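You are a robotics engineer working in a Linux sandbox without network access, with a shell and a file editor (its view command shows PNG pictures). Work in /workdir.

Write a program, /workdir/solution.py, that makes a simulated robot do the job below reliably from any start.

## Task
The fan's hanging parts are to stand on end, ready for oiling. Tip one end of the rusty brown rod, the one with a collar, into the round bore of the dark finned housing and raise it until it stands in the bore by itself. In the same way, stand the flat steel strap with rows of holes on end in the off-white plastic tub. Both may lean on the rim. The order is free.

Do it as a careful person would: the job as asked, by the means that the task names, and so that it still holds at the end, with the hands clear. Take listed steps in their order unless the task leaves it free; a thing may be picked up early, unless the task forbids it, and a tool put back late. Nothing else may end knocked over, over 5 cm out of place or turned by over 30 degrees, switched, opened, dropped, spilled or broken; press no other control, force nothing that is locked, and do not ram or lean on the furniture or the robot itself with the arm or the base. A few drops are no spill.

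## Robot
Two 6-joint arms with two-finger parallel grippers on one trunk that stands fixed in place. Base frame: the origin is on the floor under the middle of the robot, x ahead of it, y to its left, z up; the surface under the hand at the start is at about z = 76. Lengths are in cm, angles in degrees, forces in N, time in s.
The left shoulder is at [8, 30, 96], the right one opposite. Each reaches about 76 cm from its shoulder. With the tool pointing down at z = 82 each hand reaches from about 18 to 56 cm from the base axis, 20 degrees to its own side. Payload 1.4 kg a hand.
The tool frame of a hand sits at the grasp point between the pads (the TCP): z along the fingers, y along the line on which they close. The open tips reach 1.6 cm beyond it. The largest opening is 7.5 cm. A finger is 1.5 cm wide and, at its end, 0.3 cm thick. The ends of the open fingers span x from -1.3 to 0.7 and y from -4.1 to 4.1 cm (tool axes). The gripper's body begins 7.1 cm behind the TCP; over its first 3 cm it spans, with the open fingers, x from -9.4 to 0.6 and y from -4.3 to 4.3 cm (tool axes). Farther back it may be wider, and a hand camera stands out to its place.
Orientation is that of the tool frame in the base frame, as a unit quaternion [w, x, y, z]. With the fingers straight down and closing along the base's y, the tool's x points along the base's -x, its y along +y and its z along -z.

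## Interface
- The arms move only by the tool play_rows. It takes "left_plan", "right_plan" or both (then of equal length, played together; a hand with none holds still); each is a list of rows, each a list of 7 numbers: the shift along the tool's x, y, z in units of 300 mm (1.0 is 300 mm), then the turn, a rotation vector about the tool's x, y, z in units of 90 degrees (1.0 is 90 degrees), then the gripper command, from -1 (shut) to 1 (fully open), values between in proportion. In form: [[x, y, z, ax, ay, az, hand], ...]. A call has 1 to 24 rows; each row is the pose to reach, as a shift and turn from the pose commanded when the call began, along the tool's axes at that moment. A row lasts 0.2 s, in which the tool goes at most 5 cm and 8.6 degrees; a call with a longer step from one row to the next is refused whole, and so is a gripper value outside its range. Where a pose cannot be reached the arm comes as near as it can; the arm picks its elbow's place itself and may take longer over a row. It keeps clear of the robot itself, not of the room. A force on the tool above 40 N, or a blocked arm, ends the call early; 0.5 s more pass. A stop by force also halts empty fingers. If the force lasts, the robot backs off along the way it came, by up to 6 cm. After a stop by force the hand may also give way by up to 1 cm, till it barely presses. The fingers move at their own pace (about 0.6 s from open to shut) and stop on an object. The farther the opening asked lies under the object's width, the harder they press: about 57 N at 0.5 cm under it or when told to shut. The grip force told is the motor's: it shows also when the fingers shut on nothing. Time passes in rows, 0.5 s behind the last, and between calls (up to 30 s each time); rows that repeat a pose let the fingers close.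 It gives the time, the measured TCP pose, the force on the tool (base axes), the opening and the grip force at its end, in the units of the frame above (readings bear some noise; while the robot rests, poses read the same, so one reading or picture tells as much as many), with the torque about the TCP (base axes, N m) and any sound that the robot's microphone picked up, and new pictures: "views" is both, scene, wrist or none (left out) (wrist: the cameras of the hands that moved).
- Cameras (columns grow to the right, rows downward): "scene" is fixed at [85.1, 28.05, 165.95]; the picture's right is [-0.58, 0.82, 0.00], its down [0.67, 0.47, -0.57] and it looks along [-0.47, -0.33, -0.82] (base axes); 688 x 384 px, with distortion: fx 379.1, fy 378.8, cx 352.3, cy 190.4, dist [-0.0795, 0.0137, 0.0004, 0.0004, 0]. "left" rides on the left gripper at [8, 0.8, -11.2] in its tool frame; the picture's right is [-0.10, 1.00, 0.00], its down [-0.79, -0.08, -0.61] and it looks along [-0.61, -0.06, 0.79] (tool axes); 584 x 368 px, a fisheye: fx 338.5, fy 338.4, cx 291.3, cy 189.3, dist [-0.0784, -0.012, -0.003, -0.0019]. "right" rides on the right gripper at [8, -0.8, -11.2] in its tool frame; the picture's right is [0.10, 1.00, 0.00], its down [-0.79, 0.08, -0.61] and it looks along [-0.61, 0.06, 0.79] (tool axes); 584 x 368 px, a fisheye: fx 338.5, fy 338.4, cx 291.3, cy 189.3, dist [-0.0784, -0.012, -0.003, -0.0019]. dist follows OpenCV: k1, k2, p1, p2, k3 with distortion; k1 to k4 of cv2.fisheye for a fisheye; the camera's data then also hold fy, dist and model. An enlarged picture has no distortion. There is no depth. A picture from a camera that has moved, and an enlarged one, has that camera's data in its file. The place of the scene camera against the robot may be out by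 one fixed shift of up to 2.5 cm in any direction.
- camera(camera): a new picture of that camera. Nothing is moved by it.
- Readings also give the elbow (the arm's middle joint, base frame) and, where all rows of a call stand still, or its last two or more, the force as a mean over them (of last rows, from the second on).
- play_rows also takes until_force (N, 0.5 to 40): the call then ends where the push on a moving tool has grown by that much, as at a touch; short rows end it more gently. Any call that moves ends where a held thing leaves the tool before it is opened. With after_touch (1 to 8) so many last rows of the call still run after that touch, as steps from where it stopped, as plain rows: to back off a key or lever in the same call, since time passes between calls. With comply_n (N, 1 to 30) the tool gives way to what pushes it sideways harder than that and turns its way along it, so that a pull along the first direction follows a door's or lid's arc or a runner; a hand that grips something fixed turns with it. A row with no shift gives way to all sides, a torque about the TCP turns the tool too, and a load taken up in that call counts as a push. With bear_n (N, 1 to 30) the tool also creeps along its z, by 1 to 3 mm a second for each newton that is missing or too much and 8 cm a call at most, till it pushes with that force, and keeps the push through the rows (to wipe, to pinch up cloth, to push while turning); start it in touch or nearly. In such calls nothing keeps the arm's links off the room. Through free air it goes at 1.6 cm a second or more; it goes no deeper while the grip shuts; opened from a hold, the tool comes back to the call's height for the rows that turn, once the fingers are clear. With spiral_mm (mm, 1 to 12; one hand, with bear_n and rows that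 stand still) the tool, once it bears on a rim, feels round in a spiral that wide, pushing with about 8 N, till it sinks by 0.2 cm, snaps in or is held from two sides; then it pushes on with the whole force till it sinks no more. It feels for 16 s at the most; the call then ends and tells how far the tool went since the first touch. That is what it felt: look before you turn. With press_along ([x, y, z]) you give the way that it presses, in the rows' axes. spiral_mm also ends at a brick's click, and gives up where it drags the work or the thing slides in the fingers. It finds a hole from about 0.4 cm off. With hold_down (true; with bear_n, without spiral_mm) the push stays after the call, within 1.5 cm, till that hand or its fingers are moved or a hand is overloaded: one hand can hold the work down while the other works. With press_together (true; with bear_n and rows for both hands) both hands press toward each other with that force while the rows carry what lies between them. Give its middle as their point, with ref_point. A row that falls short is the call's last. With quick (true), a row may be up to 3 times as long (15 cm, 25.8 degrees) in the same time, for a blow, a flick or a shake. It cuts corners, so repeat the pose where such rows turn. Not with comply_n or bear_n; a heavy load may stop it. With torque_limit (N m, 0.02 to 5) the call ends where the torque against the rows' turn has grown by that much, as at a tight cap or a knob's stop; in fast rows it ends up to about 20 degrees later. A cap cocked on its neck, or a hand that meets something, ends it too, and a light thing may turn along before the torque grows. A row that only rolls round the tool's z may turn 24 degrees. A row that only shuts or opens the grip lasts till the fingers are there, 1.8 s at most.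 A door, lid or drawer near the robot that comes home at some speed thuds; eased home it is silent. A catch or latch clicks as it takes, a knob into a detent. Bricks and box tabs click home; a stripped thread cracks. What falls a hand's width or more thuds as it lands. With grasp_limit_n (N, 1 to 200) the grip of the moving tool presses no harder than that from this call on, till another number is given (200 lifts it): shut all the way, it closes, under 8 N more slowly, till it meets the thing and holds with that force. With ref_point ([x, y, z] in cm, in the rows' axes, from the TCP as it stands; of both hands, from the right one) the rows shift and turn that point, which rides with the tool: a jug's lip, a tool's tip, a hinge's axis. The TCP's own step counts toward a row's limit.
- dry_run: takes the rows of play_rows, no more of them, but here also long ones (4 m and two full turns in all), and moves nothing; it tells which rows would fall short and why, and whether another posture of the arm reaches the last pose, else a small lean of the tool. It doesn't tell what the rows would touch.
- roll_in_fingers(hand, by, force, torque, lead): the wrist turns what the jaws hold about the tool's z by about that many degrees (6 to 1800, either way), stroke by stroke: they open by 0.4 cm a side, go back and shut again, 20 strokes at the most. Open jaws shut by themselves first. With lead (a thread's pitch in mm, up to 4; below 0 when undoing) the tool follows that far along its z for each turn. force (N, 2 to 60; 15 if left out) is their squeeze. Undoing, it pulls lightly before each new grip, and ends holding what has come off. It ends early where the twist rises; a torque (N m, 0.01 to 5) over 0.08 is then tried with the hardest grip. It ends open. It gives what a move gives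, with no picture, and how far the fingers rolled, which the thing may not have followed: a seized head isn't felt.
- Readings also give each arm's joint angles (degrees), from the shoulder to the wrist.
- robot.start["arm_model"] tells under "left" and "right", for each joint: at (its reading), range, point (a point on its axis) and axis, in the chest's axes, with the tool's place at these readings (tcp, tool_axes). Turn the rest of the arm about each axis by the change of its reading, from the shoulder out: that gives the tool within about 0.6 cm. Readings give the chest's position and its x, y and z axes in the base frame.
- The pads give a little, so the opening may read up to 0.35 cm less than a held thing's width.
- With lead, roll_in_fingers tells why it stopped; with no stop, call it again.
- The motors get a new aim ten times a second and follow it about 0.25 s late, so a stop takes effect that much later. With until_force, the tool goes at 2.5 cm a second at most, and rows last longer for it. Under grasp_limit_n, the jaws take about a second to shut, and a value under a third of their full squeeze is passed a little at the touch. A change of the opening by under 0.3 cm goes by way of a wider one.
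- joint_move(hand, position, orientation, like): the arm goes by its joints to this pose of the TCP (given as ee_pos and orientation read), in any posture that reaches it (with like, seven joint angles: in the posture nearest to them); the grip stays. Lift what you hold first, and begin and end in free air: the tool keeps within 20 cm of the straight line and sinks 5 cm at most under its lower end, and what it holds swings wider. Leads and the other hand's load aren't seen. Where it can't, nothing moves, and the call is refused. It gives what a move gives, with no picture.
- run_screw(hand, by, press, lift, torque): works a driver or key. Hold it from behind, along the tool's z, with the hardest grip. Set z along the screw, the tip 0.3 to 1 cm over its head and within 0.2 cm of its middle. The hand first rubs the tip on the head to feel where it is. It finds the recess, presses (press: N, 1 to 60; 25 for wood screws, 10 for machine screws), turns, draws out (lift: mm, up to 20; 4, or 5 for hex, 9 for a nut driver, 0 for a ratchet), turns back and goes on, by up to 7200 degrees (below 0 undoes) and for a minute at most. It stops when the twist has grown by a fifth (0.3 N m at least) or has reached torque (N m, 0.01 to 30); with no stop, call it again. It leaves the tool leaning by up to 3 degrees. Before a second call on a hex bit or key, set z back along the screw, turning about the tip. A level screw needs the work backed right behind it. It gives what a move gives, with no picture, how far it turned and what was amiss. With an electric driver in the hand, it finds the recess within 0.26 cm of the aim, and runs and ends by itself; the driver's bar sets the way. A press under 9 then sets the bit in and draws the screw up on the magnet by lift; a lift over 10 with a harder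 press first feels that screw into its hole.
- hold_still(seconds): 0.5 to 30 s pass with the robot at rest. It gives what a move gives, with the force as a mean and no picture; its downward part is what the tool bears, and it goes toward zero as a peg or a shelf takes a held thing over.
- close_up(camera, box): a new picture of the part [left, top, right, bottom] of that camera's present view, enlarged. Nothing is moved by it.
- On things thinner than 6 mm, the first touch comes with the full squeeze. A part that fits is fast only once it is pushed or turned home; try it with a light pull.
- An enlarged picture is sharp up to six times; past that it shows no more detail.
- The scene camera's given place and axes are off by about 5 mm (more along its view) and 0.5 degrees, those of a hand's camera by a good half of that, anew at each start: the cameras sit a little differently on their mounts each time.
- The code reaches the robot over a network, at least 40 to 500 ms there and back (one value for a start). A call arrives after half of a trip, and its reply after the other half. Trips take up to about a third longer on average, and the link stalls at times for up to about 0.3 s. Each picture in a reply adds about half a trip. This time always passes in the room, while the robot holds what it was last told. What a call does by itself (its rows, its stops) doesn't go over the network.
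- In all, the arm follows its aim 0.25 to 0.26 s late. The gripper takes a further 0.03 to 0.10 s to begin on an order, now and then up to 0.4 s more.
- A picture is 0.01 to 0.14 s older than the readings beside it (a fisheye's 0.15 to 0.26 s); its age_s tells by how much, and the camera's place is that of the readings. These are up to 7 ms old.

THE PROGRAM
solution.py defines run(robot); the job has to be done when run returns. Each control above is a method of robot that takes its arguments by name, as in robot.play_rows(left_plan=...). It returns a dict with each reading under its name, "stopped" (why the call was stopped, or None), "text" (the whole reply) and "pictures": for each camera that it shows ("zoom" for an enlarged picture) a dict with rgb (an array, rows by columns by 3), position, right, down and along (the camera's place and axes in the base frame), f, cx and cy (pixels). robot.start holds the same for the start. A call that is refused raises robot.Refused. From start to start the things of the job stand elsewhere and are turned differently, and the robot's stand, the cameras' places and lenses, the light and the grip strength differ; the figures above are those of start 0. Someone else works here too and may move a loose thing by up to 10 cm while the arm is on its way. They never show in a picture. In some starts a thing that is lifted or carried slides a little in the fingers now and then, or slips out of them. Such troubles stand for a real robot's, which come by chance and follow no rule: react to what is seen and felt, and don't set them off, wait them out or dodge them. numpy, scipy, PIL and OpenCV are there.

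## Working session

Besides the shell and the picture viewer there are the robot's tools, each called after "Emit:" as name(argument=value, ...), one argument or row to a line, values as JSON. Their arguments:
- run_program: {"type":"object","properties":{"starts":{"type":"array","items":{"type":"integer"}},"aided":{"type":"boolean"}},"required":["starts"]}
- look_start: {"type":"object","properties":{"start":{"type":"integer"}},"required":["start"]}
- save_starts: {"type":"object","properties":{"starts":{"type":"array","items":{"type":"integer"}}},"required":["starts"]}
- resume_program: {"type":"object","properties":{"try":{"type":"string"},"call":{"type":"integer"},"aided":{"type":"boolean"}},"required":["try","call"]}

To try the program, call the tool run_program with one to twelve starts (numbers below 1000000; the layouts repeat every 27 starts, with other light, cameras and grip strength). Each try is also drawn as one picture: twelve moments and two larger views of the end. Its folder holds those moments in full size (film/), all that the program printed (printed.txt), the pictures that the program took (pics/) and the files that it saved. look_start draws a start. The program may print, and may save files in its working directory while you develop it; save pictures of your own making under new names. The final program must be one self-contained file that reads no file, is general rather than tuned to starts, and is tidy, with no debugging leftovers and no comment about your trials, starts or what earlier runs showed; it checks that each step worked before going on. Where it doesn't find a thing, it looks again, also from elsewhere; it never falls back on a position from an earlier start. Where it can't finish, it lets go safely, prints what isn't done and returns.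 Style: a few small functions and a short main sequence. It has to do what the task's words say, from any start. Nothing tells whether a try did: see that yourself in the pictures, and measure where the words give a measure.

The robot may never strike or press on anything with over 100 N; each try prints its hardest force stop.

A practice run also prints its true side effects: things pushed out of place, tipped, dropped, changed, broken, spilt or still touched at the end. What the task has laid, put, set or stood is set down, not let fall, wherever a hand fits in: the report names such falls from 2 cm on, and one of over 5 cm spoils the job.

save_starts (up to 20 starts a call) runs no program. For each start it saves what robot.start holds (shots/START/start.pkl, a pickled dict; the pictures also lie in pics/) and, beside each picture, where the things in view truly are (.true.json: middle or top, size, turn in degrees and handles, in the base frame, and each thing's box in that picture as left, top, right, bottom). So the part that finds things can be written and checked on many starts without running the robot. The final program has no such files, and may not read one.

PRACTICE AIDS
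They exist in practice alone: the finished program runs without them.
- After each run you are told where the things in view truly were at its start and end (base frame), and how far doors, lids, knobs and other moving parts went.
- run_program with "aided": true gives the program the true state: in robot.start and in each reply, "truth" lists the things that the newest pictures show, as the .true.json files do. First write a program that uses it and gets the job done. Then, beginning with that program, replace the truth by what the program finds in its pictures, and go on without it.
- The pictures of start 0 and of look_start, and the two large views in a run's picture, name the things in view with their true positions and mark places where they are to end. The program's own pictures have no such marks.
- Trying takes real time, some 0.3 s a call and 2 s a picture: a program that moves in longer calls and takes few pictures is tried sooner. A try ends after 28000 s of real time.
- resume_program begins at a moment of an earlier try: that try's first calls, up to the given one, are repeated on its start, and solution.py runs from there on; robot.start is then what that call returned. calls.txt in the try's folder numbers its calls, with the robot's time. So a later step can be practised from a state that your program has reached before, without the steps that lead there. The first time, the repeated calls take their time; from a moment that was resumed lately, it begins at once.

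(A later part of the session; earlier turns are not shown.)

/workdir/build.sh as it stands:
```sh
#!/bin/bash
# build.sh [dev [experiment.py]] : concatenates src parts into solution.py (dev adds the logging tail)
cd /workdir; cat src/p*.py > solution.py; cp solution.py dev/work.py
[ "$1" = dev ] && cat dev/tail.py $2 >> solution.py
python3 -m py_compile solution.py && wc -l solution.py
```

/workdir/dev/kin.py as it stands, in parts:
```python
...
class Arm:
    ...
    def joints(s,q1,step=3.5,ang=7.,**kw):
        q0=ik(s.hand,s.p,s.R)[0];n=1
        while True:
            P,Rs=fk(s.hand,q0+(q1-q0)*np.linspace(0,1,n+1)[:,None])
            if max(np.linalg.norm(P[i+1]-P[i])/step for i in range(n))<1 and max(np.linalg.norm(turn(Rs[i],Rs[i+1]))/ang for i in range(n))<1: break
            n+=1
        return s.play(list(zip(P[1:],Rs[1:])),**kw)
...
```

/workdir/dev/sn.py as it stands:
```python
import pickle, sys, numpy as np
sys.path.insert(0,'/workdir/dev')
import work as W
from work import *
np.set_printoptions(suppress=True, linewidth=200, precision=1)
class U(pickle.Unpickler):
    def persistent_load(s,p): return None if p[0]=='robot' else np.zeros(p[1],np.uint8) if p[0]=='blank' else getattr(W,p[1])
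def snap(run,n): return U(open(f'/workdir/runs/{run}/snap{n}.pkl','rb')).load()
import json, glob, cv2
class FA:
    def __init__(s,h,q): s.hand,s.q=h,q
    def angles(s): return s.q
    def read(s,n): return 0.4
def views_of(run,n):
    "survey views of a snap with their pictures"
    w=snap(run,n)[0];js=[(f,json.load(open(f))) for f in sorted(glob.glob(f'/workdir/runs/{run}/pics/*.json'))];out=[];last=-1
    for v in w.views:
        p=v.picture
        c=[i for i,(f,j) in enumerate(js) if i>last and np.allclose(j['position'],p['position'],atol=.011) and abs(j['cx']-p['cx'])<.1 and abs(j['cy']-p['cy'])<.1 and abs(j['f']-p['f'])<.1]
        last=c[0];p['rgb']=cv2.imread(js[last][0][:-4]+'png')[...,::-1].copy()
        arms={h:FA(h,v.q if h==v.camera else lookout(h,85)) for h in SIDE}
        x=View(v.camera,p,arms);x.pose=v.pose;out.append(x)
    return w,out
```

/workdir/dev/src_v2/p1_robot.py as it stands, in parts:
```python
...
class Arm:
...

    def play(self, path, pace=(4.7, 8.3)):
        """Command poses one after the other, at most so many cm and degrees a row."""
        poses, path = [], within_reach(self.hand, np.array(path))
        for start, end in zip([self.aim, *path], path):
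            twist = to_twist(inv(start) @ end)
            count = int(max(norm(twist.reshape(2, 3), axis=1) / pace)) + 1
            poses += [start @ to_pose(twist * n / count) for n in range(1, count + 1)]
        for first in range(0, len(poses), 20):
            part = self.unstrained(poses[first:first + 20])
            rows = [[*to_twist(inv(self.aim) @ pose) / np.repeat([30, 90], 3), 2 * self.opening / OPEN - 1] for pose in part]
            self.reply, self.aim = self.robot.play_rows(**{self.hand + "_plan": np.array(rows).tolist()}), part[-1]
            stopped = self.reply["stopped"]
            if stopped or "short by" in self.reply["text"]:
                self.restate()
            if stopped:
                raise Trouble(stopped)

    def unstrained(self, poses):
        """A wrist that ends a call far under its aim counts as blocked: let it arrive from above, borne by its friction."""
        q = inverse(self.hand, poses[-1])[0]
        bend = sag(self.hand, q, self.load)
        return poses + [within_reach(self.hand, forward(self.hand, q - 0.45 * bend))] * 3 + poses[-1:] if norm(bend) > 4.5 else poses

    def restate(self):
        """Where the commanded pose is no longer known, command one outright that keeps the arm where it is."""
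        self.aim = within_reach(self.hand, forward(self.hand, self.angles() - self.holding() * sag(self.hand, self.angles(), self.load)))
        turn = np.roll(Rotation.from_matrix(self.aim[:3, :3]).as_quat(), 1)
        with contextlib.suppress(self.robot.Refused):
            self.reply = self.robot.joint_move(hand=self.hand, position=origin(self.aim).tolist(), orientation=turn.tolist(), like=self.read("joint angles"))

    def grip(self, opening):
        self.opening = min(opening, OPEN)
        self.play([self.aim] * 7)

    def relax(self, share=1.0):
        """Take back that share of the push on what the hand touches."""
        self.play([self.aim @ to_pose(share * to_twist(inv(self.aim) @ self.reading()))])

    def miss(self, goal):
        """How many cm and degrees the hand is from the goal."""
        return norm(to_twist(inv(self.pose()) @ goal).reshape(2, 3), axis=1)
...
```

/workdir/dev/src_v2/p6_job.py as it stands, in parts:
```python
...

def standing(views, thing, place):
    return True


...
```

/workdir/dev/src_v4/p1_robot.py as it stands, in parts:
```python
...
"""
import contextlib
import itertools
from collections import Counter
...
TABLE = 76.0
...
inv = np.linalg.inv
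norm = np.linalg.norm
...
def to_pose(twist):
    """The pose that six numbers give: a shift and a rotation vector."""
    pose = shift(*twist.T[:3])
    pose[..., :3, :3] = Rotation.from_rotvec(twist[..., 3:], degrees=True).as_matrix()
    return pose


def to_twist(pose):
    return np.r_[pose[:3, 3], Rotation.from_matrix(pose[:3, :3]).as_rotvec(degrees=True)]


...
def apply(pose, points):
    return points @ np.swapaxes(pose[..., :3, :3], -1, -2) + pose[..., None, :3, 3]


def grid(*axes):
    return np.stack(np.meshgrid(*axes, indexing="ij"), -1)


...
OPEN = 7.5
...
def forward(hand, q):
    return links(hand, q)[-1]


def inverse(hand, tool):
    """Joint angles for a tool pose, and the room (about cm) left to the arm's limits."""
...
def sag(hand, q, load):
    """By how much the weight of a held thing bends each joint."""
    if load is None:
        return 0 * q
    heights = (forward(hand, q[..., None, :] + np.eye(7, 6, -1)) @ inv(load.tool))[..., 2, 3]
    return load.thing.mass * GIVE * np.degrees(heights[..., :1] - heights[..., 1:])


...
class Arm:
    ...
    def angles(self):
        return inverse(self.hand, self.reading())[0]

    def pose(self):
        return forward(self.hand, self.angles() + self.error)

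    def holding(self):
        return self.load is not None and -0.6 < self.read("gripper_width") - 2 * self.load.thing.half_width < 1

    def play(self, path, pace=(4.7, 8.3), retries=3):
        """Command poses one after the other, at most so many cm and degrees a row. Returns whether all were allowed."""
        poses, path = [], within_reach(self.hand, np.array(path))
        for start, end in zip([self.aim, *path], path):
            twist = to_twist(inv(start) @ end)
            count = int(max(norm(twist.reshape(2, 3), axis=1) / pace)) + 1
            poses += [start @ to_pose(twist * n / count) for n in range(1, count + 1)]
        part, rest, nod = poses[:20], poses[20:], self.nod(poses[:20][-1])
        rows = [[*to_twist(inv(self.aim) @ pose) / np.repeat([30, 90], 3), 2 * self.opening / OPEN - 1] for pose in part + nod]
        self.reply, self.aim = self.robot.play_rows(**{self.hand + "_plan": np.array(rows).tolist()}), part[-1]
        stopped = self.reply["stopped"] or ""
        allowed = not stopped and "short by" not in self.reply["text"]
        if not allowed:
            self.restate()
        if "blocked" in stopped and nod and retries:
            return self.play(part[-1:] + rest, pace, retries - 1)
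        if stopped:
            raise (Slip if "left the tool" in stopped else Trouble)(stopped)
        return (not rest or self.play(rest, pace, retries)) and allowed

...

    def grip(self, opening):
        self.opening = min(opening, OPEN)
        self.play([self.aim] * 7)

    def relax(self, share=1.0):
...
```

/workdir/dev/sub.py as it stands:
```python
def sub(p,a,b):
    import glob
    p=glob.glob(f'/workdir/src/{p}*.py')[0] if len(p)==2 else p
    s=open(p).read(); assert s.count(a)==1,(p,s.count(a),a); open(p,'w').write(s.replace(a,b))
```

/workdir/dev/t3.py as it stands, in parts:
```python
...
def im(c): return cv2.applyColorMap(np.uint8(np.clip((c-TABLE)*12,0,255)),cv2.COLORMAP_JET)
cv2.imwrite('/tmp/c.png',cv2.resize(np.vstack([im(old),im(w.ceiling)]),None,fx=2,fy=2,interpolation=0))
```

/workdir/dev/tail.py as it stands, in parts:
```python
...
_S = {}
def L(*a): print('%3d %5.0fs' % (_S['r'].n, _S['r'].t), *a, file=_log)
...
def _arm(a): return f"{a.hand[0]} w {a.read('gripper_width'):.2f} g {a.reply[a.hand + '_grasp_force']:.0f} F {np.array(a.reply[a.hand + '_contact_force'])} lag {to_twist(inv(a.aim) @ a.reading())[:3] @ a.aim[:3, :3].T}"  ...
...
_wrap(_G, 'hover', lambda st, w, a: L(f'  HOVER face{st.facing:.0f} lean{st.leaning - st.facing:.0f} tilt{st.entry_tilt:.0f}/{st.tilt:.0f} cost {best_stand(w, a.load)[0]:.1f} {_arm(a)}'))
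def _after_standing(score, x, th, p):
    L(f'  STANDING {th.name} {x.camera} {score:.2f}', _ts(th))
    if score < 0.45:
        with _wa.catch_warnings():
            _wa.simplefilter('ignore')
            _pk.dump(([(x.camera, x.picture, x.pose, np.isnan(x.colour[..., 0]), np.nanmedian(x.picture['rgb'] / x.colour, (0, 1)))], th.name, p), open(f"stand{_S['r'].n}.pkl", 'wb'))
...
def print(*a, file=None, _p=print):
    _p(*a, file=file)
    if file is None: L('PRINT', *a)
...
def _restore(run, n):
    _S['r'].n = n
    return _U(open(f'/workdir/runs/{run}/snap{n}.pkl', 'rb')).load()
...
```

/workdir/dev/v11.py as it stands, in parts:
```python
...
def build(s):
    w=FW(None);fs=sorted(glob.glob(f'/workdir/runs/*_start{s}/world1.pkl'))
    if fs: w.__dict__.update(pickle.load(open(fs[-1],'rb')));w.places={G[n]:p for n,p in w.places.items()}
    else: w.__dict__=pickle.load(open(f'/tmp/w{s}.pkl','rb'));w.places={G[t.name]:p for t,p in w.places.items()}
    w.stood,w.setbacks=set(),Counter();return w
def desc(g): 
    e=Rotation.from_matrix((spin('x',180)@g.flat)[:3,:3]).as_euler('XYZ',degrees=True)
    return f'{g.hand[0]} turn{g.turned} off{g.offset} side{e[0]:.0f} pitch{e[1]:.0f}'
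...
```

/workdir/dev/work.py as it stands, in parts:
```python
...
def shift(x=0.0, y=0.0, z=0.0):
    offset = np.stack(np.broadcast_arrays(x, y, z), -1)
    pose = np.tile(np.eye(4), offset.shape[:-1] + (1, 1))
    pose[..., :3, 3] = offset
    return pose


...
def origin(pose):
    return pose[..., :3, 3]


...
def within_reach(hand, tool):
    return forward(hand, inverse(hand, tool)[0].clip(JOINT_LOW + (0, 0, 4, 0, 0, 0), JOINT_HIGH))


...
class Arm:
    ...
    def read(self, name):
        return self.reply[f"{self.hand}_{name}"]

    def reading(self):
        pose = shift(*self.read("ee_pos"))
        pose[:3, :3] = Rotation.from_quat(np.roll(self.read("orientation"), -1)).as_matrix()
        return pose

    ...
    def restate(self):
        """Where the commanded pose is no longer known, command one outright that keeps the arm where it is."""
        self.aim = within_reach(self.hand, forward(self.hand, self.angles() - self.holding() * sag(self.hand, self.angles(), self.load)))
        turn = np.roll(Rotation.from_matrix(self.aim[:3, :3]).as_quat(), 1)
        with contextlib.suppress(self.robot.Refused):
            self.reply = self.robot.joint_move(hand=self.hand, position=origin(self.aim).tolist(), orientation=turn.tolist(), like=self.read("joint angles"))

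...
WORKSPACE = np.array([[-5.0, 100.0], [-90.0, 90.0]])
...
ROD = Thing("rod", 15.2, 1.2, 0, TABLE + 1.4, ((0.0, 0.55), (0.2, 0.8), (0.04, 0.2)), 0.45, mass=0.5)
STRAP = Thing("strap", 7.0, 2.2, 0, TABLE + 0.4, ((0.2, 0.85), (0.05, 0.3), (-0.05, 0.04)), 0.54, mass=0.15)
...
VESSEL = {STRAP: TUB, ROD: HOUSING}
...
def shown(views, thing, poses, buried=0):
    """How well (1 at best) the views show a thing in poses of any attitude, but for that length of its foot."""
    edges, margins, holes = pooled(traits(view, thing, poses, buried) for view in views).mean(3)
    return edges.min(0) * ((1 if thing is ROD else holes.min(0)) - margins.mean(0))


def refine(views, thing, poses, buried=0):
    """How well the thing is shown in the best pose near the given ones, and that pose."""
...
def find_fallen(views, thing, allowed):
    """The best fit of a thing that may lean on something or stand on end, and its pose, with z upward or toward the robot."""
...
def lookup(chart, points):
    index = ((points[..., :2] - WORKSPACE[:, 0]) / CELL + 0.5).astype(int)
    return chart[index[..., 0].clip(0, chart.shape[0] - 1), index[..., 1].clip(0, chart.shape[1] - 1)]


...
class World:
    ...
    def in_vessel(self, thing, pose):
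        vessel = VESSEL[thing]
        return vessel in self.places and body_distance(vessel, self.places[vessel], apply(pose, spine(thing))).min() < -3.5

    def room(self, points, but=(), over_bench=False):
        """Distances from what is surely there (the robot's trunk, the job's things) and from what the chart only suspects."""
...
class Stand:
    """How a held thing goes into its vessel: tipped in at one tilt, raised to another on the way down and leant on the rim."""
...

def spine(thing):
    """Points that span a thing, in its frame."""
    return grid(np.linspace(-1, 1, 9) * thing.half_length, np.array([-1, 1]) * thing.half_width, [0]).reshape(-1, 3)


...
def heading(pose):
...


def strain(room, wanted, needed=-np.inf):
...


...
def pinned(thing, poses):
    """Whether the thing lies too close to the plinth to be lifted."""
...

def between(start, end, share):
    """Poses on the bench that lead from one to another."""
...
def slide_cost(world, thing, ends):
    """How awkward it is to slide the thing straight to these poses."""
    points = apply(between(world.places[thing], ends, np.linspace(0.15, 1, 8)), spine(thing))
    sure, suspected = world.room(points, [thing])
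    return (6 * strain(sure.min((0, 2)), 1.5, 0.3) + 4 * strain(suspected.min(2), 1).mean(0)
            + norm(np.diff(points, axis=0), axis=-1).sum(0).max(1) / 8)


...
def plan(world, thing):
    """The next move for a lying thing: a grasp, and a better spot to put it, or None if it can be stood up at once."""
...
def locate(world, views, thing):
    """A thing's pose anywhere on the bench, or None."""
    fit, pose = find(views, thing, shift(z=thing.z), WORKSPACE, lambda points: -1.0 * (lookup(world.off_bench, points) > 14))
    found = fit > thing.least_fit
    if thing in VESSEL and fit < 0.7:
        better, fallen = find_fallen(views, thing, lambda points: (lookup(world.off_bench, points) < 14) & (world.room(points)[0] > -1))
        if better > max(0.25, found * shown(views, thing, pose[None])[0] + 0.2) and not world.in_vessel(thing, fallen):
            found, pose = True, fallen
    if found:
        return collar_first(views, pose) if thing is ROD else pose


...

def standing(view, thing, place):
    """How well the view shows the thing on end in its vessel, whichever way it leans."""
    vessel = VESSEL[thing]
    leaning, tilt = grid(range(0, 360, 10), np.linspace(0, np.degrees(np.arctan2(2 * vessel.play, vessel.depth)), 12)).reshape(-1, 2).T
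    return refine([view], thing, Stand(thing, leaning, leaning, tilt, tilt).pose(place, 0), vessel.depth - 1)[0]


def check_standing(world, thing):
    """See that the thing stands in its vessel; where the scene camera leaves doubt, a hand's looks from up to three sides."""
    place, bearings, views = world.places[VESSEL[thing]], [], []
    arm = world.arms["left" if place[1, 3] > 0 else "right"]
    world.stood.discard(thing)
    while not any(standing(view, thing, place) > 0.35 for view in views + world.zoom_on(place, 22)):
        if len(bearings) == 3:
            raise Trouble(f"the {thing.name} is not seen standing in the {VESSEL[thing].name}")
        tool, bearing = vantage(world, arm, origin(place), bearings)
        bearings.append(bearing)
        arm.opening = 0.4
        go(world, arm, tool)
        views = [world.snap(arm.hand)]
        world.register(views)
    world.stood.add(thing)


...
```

View /workdir/runs/039_start20/film.png

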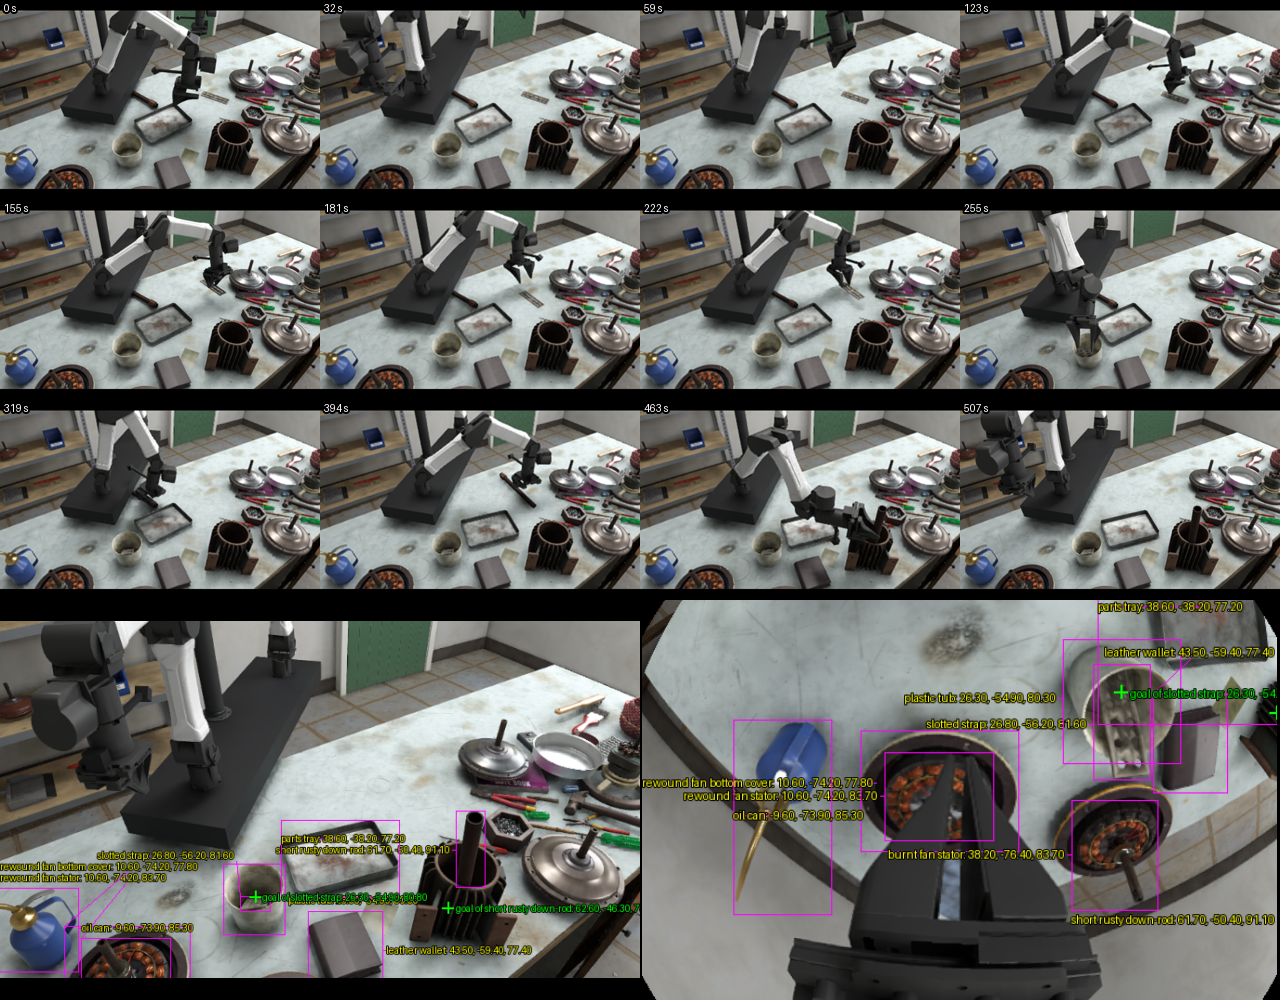

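```bash
cd /workdir; cat > dev/e1.py <<'E'
def _jm(a, pose):
    t = _S['r'].t
    a.aim = within_reach(a.hand, pose)
    turn = np.roll(Rotation.from_matrix(a.aim[:3, :3]).as_quat(), 1)
    try:
        a.reply = a.robot.joint_move(hand=a.hand, position=origin(a.aim).tolist(), orientation=turn.tolist(), like=a.read("joint angles"))
    except a.robot.Refused: return
    L('jm dt %.1f' % (_S['r'].t - t), origin(a.aim), origin(a.reading()), _arm(a), a.reply['text'][:150].replace('\n', '|') if _S.setdefault('c', []).append(1) or len(_S['c']) < 3 else '')
def _run(robot):
    w, a, g = _restore('039_start8', 395)
    _S['r'].n = 408
    a.reply = robot.hold_still(seconds=0.5)
    a.restate()
    home = shift(z=2) @ a.aim
    for d in ((0,0,0),(0,0,-0.5),(0,0,-1),(0,0,-1.5),(0,0,-2),(0,0,0),(0,0,2),(0,0,4),(0,0,6),(1,0,6),(2,0,6),(2,1,5),(0,0,5),(-25,0,8),(0,0,8),(0,0,8),(-30,-20,5),(0,0,5),(0,0,2)):
        _jm(a, shift(*d) @ home)
    a.reply = robot.hold_still(seconds=3); L('hold', _arm(a))
E
./build.sh dev dev/e1.py
```

```text
1402 solution.py
```

Emit:
resume_program(
  try="039_start8",
  call=408,
  aided=true,
)

```text
start 8: the program ran to its end; ended at 845 s after 22 calls; force stops 3, the hardest at 40 N; side effects: down rod is still touched; picture: runs/040_start8/film.png
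truly, at the start (base frame, cm): short rusty down-rod middle [55.2, -20.5, 77.4], turned -101.0 degrees; bore of the finned housing top [78.1, 30.8, 75.9], turned 135.0 degrees; slotted strap middle [44.8, 15.5, 76.2], turned 162.0 degrees; plastic tub middle [80.3, -10.0, 80.3], turned 130.0 degrees; grey fan top cover middle [30.8, 41.0, 83.3], turned 175.0 degrees; grey fan stator middle [30.8, 41.0, 85.3], turned 175.0 degrees; grey fan bottom cover middle [30.8, 41.0, 79.4], turned 175.0 degrees; combination pliers middle [41.5, 43.4, 76.7], turned -99.0 degrees; combination pliers handle middle [43.3, 44.3, 76.7], turned to 0.0 degrees (shut 0.0, open 32.0); notebook middle [30.5, 45.9, 76.8], turned 95.0 degrees; hexagonal pot middle [55.0, 43.0, 78.0], turned 141.0 degrees; short screwdriver middle [47.6, 47.8, 77.0], turned -83.0 degrees; thin screwdriver middle [59.7, 35.1, 76.6], turned -98.0 degrees; pin punch middle [39.6, 53.7, 76.4], turned -92.0 degrees; old capacitor middle [34.5, 61.4, 77.0], turned 107.0 degrees; steel scale pan middle [25.7, 60.5, 81.6], turned 135.0 degrees
truly, at the end (base frame, cm): short rusty down-rod middle [77.4, 24.0, 108.4], turned -78.0 degrees; slotted strap middle [45.7, 8.5, 76.2], turned 167.0 degrees; plastic tub middle [80.3, -10.0, 80.3], turned 130.0 degrees; finned motor housing middle [79.7, 32.3, 82.7], turned 135.0 degrees; slot insulating paper middle [82.2, 16.8, 76.0]; leather wallet middle [91.2, 11.7, 77.4], turned 121.0 degrees; parts tray middle [67.2, 3.5, 77.2], turned 135.0 degrees; thin screwdriver middle [59.7, 35.1, 76.6], turned -98.0 degrees; hexagonal pot middle [55.0, 43.0, 78.0], turned 141.0 degrees; old fan top cover middle [66.1, 54.5, 81.7], turned 135.0 degrees
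truly, parts that move: combination pliers handle turns from 0 (shut) to 32 (open) degrees: 0 at the start, 0 to 0 on the way, 0 at the end; tare key slides from 0 (shut) to 2 (open) mm: -0 at the start, -0 to -0 on the way, -0 at the end; winder crank turns from 0 (shut) to 360 (open) degrees: 0 at the start, 0 to 0 on the way, 0 at the end
```

```bash
cd /workdir; cat runs/040_start8/log.txt | cut -c1-300
```

```text
411   826s jm dt 0.8 [ 75.2  23.1 117.7] [ 75.3  22.9 112.1] l w 2.31 g 60 F [-16.6   1.2  -8.3] lag [ 0.1 -0.1 -5.7] q4 5.1/6.1 t: 826.1|left_ee_pos: [75.31, 22.95, 112.09]|left_orientation: [0.693, 0.193, 0.693, 0.053]|left_contact_force: [-16.6, 1.2, -8.3]|left_moment: [-0.05
412   827s jm dt 0.8 [ 75.2  23.1 117.2] [ 75.3  23.  111.6] l w 2.31 g 60 F [ 2.6  0.  -1.1] lag [ 0.1 -0.1 -5.7] q4 6.3/6.1 t: 826.9|left_ee_pos: [75.33, 23.0, 111.57]|left_orientation: [0.69, 0.194, 0.696, 0.052]|left_contact_force: [2.6, 0.0, -1.1]|left_moment: [-0.01, 0.
413   828s jm dt 0.8 [ 75.2  23.1 116.7] [ 75.4  23.  110.7] l w 2.31 g 60 F [ 3.3 -0.3 -1. ] lag [ 0.1 -0.1 -6. ] q4 6.8/6.1 
414   828s jm dt 0.8 [ 75.2  23.1 116.2] [ 75.4  23.  109.9] l w 2.31 g 59 F [ 4.3  0.  -1.4] lag [ 0.2 -0.1 -6.3] q4 6.8/6.1 
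415   829s jm dt 0.8 [ 75.2  23.1 115.7] [ 75.4  23.  109.1] l w 2.31 g 60 F [ 3.8 -1.2 -2.6] lag [ 0.2 -0.1 -6.6] q4 7.0/6.1 
416   830s jm dt 0.8 [ 75.2  23.1 117.7] [ 75.3  22.9 112.2] l w 2.31 g 60 F [-2.1  0.5 -4.8] lag [ 0.1 -0.2 -5.5] q4 5.3/6.1 
417   831s jm dt 0.9 [ 75.2  23.1 119.7] [ 75.5  23.  113.9] l w 2.31 g 60 F [-13.5   2.6  -9. ] lag [ 0.3 -0.1 -5.9] q4 5.1/6.1 
418   832s jm dt 0.9 [ 75.2  23.1 121.7] [ 75.6  23.  116.5] l w 2.31 g 60 F [-16.2   2.3 -10.3] lag [ 0.4 -0.1 -5.3] q4 4.6/6.2 
419   833s jm dt 0.9 [ 75.7  23.  120.3] [ 76.   23.  114.9] l w 2.31 g 60 F [-11.5   1.9  -7.6] lag [ 0.3 -0.1 -5.4] q4 3.3/6.0 
420   834s STOPPED joint_move stopped (left hand): the force on the tool passed its limit at 40 N (t [(2.19, 60.0), (0.46, 0.1)] []
420   834s jm dt 1.2 [ 76.   23.1 119.9] [ 76.8  22.7 111.2] l w 2.19 g 60 F [-1.5  0.5 -5.5] lag [ 0.8 -0.4 -8.7] q4 1.4/5.9 
421   835s STOPPED joint_move stopped (left hand): the force on the tool passed its limit at 40 N (t [(2.17, 59.7), (0.46, 0.0)] []
421   835s jm dt 1.0 [ 76.3  23.2 119.4] [ 76.9  22.6 108.3] l w 2.17 g 60 F [ 0.7 -0.1  0.3] lag [  0.6  -0.5 -11.1] q4 2.6/5.7 
422   836s STOPPED joint_move stopped (left hand): the force on the tool passed its limit at 40 N (t [(2.17, 60.0), (0.46, 0.1)] []
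422   836s jm dt 1.2 [ 76.7  24.1 118.7] [ 77.1  23.8 107.2] l w 2.17 g 60 F [14.7 -3.2  3.6] lag [  0.4  -0.4 -11.5] q4 4.1/5.7 
423   837s jm dt 0.8 [ 75.2  23.1 122.7] [ 76.5  23.2 114.1] l w 2.17 g 60 F [12.2 -0.2 -1.6] lag [ 1.3  0.2 -8.6] q4 5.8/6.0 
424   839s jm dt 1.7 [ 50.2  23.1 125.7] [ 51.1  22.9 119.2] l w 2.17 g 60 F [ 7.6 -0.5 -0.9] lag [ 0.9 -0.1 -6.5] q4 8.5/6.0 
424   839s STOPPED refused joint_move it found no way there; nothing moved
424   839s STOPPED refused joint_move it found no way there; nothing moved
425   840s jm dt 1.3 [ 45.2   3.1 122.7] [ 45.3   2.6 119.7] l w 2.17 g 60 F [ 2.2 -3.9  0.5] lag [ 0.  -0.5 -3.1] q4 6.9/4.9 
425   840s STOPPED refused joint_move it found no way there; nothing moved
426   842s jm dt 1.5 [ 75.2  23.1 119.7] [ 75.7  24.4 113.3] l w 2.17 g 60 F [-16.4   2.8 -11.4] lag [ 0.4  1.3 -6.4] q4 5.1/6.1 
427   845s hold l w 2.17 g 60 F [-10.5   1.   -9. ] lag [ 0.4  0.1 -6.1] q4 4.7/6.1
427   845s END rss 125 MB
```

```bash
cd /workdir
cd dev; python3 - <<'E'
from sub import sub
import re
p='/workdir/src/p1_robot.py'; s=open(p).read()
a=s.index('    def play(self, path'); b=s.index('    def grip(self, opening)')
new='''    def play(self, path, pace=(4.7, 8.3)):
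        """Command poses one after the other, at most so many cm and degrees a row. Returns whether all were allowed."""
        poses, path = [], within_reach(self.hand, np.array(path))
        for start, end in zip([self.aim, *path], path):
            twist = to_twist(inv(start) @ end)
            count = int(max(norm(twist.reshape(2, 3), axis=1) / pace)) + 1
            poses += [start @ to_pose(twist * n / count) for n in range(1, count + 1)]
        while poses:
            # Rows that end with the arm far under its aim count as blocked, so there it goes by its joints.
            rows = max((n for n, pose in enumerate(poses[:24], 1) if self.droop(pose) < 5), default=0)
            part, poses = poses[:rows or 4], poses[rows or 4:]
            if rows or not self.joint_move(part[-1]):
                self.play_rows(part)
            if not self.went_well():
                return bool(poses and self.play(poses, pace) and False)
        return True

    def droop(self, pose):
        q = inverse(self.hand, pose)[0]
        return pose[2, 3] - forward(self.hand, q + sag(self.hand, q, self.load))[2, 3]

    def play_rows(self, poses):
        rows = [[*to_twist(inv(self.aim) @ pose) / np.repeat([30, 90], 3), 2 * self.opening / OPEN - 1] for pose in poses]
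        self.reply, self.aim = self.robot.play_rows(**{self.hand + "_plan": np.array(rows).tolist()}), poses[-1]

    def joint_move(self, pose):
        turn = np.roll(Rotation.from_matrix(pose[:3, :3]).as_quat(), 1)
        try:
            self.reply = self.robot.joint_move(hand=self.hand, position=origin(pose).tolist(), orientation=turn.tolist(), like=self.read("joint angles"))
        except self.robot.Refused:
            return False
        self.aim = pose
        return True

    def went_well(self):
        """Whether the last call ran as asked. If not, the commanded pose is stated anew, so that the arm stays where it is."""
        stopped = self.reply["stopped"]
        if not stopped and "short by" not in self.reply["text"]:
            return True
        self.restate()
        if stopped:
            raise (Slip if "left the tool" in stopped else Trouble)(stopped)
        return False

    def restate(self):
        self.aim = within_reach(self.hand, forward(self.hand, self.angles() - self.holding() * sag(self.hand, self.angles(), self.load)))
        self.joint_move(self.aim)

'''
new=new.replace('''            if not self.went_well():
                return bool(poses and self.play(poses, pace) and False)
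        return True
''','''            if not self.went_well():
                if poses:
                    self.play(poses, pace)
                return False
        return True
''')
s=s[:a]+new+s[b:]
s=s.replace('''        self.play([self.aim] * 7)
''','''        self.play_rows([self.aim] * 7)
        self.went_well()
''').replace('import contextlib\n','')
open(p,'w').write(s)
E
grep -n contextlib ../src/*; cd ..; ./build.sh dev; cd dev; cat > t4.py <<'E'
from sn import *
import time
def st(views, thing, place):
    vessel = VESSEL[thing]
    leaning, tilt = grid(range(0, 360, 10), np.linspace(0, np.degrees(np.arctan2(2 * vessel.play, vessel.depth)), 12)).reshape(-1, 2).T
    return refine(views, thing, Stand(thing, leaning, leaning, tilt, tilt).pose(place, 0), vessel.depth - 1)[0]
for run,n in (('039_start8',477),('039_start8',575),('039_start8',655),('035_start13',398),('035_start13',445),('032_start3',186)):
    w,vs=views_of(run,n)
    t=time.time()
    print(run,n,[(th.name,'%.2f'%st(vs,th,w.places[VESSEL[th]])) for th in VESSEL],'%.0fs'%(time.time()-t),[t.name for t in w.stood])
E
python3 t4.py
```

```text
1400 solution.py
039_start8 477 [('strap', '0.03'), ('rod', '0.76')] 16s []
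039_start8 575 [('strap', '0.29'), ('rod', '0.54')] 20s ['strap']
039_start8 655 [('strap', '0.41'), ('rod', '0.68')] 19s ['strap']
035_start13 398 [('strap', '0.56'), ('rod', '0.09')] 17s ['strap']
035_start13 445 [('strap', '0.57'), ('rod', '0.09')] 18s ['strap']
032_start3 186 [('strap', '0.44'), ('rod', '0.16')] 19s ['strap']
```

```bash
cd /workdir/dev; python3 - <<'E'
from sub import sub
p='/workdir/src/p1_robot.py'; s=open(p).read()
a=s.index('        while poses:\n            # Rows'); b=s.index('    def droop(self')
s=s[:a]+'''        # Rows that end with the arm far under their aim count as blocked, so there it goes by its joints instead.
        rows = max((n for n, pose in enumerate(poses[:24], 1) if self.droop(pose) < 5), default=0)
        part, rest = poses[:rows or 4], poses[rows or 4:]
        if rows or not self.joint_move(part[-1]):
            self.play_rows(part)
        allowed = self.went_well()
        return (not rest or self.play(rest, pace)) and allowed

'''+s[b:]
open(p,'w').write(s)
sub('p6','''def standing(view, thing, place):
    """How well the view shows''','''def standing(views, thing, place):
    """How well the views show''')
sub('p6','return refine([view], thing, Stand(','return refine(views, thing, Stand(')
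sub('p6','any(standing(view, thing, place) > 0.35','any(standing([view], thing, place) > 0.35')
sub('p6','''        better, fallen = find_fallen(views, thing, lambda points: (lookup(world.off_bench, points) < 14) & (world.room(points)[0] > -1))
        if better > max(0.25, found * shown(views, thing, pose[None])[0] + 0.2) and not world.in_vessel(thing, fallen):
''','''        lying = shown(views, thing, pose[None])[0] + 0.2 if found else 0
        stood = standing(views, thing, world.places[VESSEL[thing]]) if VESSEL[thing] in world.places else 0
        better, fallen = find_fallen(views, thing, lambda points: (lookup(world.off_bench, points) < 14) & (world.room(points)[0] > -1))
        if better > max(0.25, lying, stood) and not world.in_vessel(thing, fallen):
''')
sub('p5','''    points = apply(between(world.places[thing], ends, np.linspace(0.15, 1, 8)), spine(thing))
    sure, suspected = world.room(points, [thing])
    return (6 * strain(sure.min((0, 2)), 1.5, 0.3) + 4 * strain(suspected.min(2), 1).mean(0)
            + norm(np.diff(points, axis=0), axis=-1).sum(0).max(1) / 8)''','''    points = apply(between(world.places[thing], ends, np.linspace(0.06, 1, 24)), spine(thing, 25))
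    sure, suspected = world.room(points, [thing])
    travel = norm(np.diff(points, axis=0), axis=-1).sum(0).max(1)
    return 6 * strain(sure[3:].min((0, 2)), 1.5, 0.3) + (strain(suspected.min(2), 2).mean(0) * 2 + 1 / 8) * travel''')
sub('p5','''def spine(thing):''','''def spine(thing, count=9):''')
sub('p5','np.linspace(-1, 1, 9) * thing.half_length, np.array','np.linspace(-1, 1, count) * thing.half_length, np.array')
sub('/workdir/dev/tail.py','''def _after_standing(score, x, th, p):
''','''def _after_standing(score, xs, th, p):
    x = xs[0]
    if len(xs) > 1: return L(f'    pooled standing {th.name} {score:.2f}')
''')
E
cd ..; ./build.sh dev; cd dev; cat > t5.py <<'E'
from v11 import *
ims=[]
for s in map(int,sys.argv[1:]):
    w=build(s); w.places.pop(STRAP); w.stood.add(STRAP)
    try: g,nx=plan(w,ROD)
    except Trouble as e: print(s,e); continue
    print(s,desc(g),origin(w.places[ROD]),heading(w.places[ROD]),None if nx is None else (origin(nx),heading(nx),slide_cost(w,ROD,nx[None])),pinned(ROD,w.places[ROD]))
    im=cv2.resize(cv2.applyColorMap(np.uint8(np.clip((w.ceiling-TABLE+1)*30,0,255)),cv2.COLORMAP_JET),None,fx=2,fy=2,interpolation=0)
    if nx is not None:
        for p in between(w.places[ROD],nx,np.linspace(0,1,8)):
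            c=apply(p,spine(ROD,2))[[0,1,3,2]]
            cv2.polylines(im,[np.int32((c[:,:2]-WORKSPACE[:,0])*4)[:,::-1].copy()],True,(255,255,255),1)
    cv2.putText(im,str(s),(200,25),0,0.8,(255,255,255),2)
    ims.append(im[:320,120:600])
while len(ims)%3: ims.append(ims[0]*0)
cv2.imwrite('/tmp/c.png',np.vstack([np.hstack(ims[i:i+3]) for i in range(0,len(ims),3)]))
E
python3 t5.py 20 1 2 5 11 17 0 26 18
```

```text
1400 solution.py
20 r turn180 off5 side18 pitch12 [ 16.98 -18.7   77.4 ] -30.999999999999993 (array([42.17, -5.76, 77.4 ]), np.float64(87.05729861114807), array([5.63])) True
1 r turn180 off-1.5 side-0 pitch12 [ 21.34 -12.88  77.4 ] 11.0 (array([37.38, -8.58, 77.4 ]), np.float64(87.25228660857253), array([3.89])) True
2 r turn180 off1 side-0 pitch12 [23.36 -8.18 77.4 ] 49.00000000000001 (array([30.42, -7.19, 77.4 ]), np.float64(60.98317899919305), array([1.16])) True
5 l turn180 off1 side-0 pitch12 [23.43  9.06 77.4 ] -38.0 (array([27.98, 17.68, 77.4 ]), np.float64(-87.2358857047056), array([2.57])) True
11 l turn180 off3 side-0 pitch0 [20.47 15.   77.4 ] 46.0 (array([34.07, -1.01, 77.4 ]), np.float64(-54.57871930416599), array([9.1])) True
17 l turn180 off3 side-0 pitch12 [24.41 -4.33 77.4 ] 55.0 (array([30.08, -5.06, 77.4 ]), np.float64(62.58295998155961), array([0.9])) True
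0 r turn180 off7 side-18 pitch0 [19.39 -5.74 77.4 ] 78.0 (array([27.29, -4.97, 77.4 ]), np.float64(80.05699562669344), array([1.])) TrueTraceback (most recent call last):
  File "/workdir/dev/t5.py", line 4, in <module>
    w=build(s); w.places.pop(STRAP); w.stood.add(STRAP)
  File "/workdir/dev/v11.py", line 7, in build
    else: w.__dict__=pickle.load(open(f'/tmp/w{s}.pkl','rb'));w.places={G[t.name]:p for t,p in w.places.items()}
                                 ~~~~^^^^^^^^^^^^^^^^^^^^^^^
FileNotFoundError: [Errno 2] No such file or directory: '/tmp/w26.pkl'
```

View /tmp/c.png

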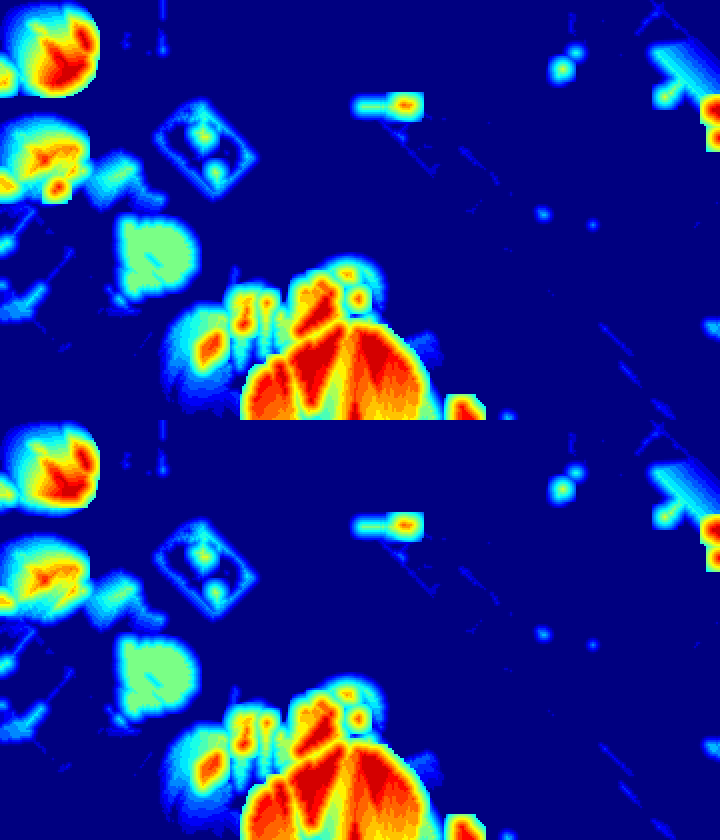

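```bash
cd /workdir/dev; ls /tmp/w*.pkl | tr '\n' ' '; python3 t5.py 20 1 5 11 2 18 | cut -c1-100
```

```text
/tmp/w16.pkl /tmp/w22.pkl /tmp/w24.pkl /tmp/w28.pkl /tmp/w29.pkl /tmp/w30.pkl /tmp/w45.pkl /tmp/w47.pkl /tmp/w7.pkl /tmp/w8.pkl 20 r turn180 off5 side18 pitch12 [ 16.98 -18.7   77.4 ] -30.999999999999993 (array([42.17, -5.76, 77
1 r turn180 off-1.5 side-0 pitch12 [ 21.34 -12.88  77.4 ] 11.0 (array([37.38, -8.58, 77.4 ]), np.flo
5 l turn180 off1 side-0 pitch12 [23.43  9.06 77.4 ] -38.0 (array([27.98, 17.68, 77.4 ]), np.float64(
11 l turn180 off3 side-0 pitch0 [20.47 15.   77.4 ] 46.0 (array([34.07, -1.01, 77.4 ]), np.float64(-
2 r turn180 off1 side-0 pitch12 [23.36 -8.18 77.4 ] 49.00000000000001 (array([30.42, -7.19, 77.4 ]),Traceback (most recent call last):
  File "/workdir/dev/t5.py", line 4, in <module>
    w=build(s); w.places.pop(STRAP); w.stood.add(STRAP)
  File "/workdir/dev/v11.py", line 7, in build
    else: w.__dict__=pickle.load(open(f'/tmp/w{s}.pkl','rb'));w.places={G[t.name]:p for t,p in w.places.items()}
                                 ~~~~^^^^^^^^^^^^^^^^^^^^^^^
FileNotFoundError: [Errno 2] No such file or directory: '/tmp/w18.pkl'
```

View /tmp/c.png

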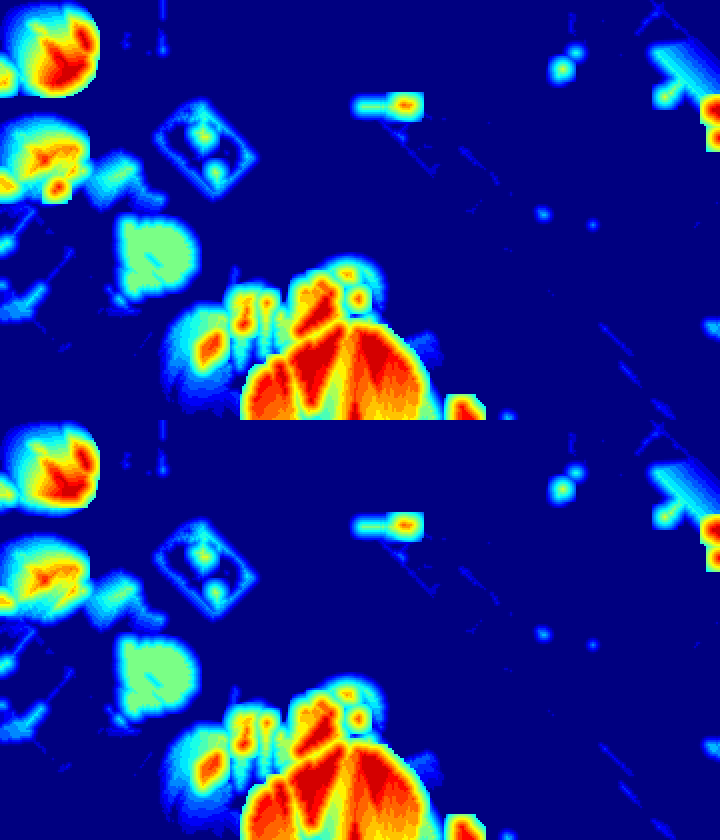

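```bash
cd /workdir/dev; sed -i 's#/tmp/c.png#/tmp/d.png#' t5.py; python3 t5.py 20 1 5 11 2 45 | cut -c1-100
```

```text
20 r turn180 off5 side18 pitch12 [ 16.98 -18.7   77.4 ] -30.999999999999993 (array([42.17, -5.76, 77
1 r turn180 off-1.5 side-0 pitch12 [ 21.34 -12.88  77.4 ] 11.0 (array([37.38, -8.58, 77.4 ]), np.flo
5 l turn180 off1 side-0 pitch12 [23.43  9.06 77.4 ] -38.0 (array([27.98, 17.68, 77.4 ]), np.float64(
11 l turn180 off3 side-0 pitch0 [20.47 15.   77.4 ] 46.0 (array([34.07, -1.01, 77.4 ]), np.float64(-
2 r turn180 off1 side-0 pitch12 [23.36 -8.18 77.4 ] 49.00000000000001 (array([30.42, -7.19, 77.4 ]),Traceback (most recent call last):
  File "/workdir/dev/t5.py", line 4, in <module>
    w=build(s); w.places.pop(STRAP); w.stood.add(STRAP)
  File "/workdir/dev/v11.py", line 7, in build
    else: w.__dict__=pickle.load(open(f'/tmp/w{s}.pkl','rb'));w.places={G[t.name]:p for t,p in w.places.items()}
                     ~~~~~~~~~~~^^^^^^^^^^^^^^^^^^^^^^^^^^^^^
  File "<string>", line 32, in __hash__
AttributeError: 'Thing' object has no attribute 'least_fit'
```

```bash
cd /workdir/dev; python3 t5.py 20 1 5 11 2 17 | cut -c1-60; ls -la /tmp/d.png
```

```text
20 r turn180 off5 side18 pitch12 [ 16.98 -18.7   77.4 ] -30.
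1 r turn180 off-1.5 side-0 pitch12 [ 21.34 -12.88  77.4 ] 11
5 l turn180 off1 side-0 pitch12 [23.43  9.06 77.4 ] -38.0 (a
11 l turn180 off3 side-0 pitch0 [20.47 15.   77.4 ] 46.0 (ar
2 r turn180 off1 side-0 pitch12 [23.36 -8.18 77.4 ] 49.00000
17 l turn180 off3 side-0 pitch12 [24.41 -4.33 77.4 ] 55.0 (a
-rw-r--r-- 1 agent agent 222175 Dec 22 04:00 /tmp/d.png
```

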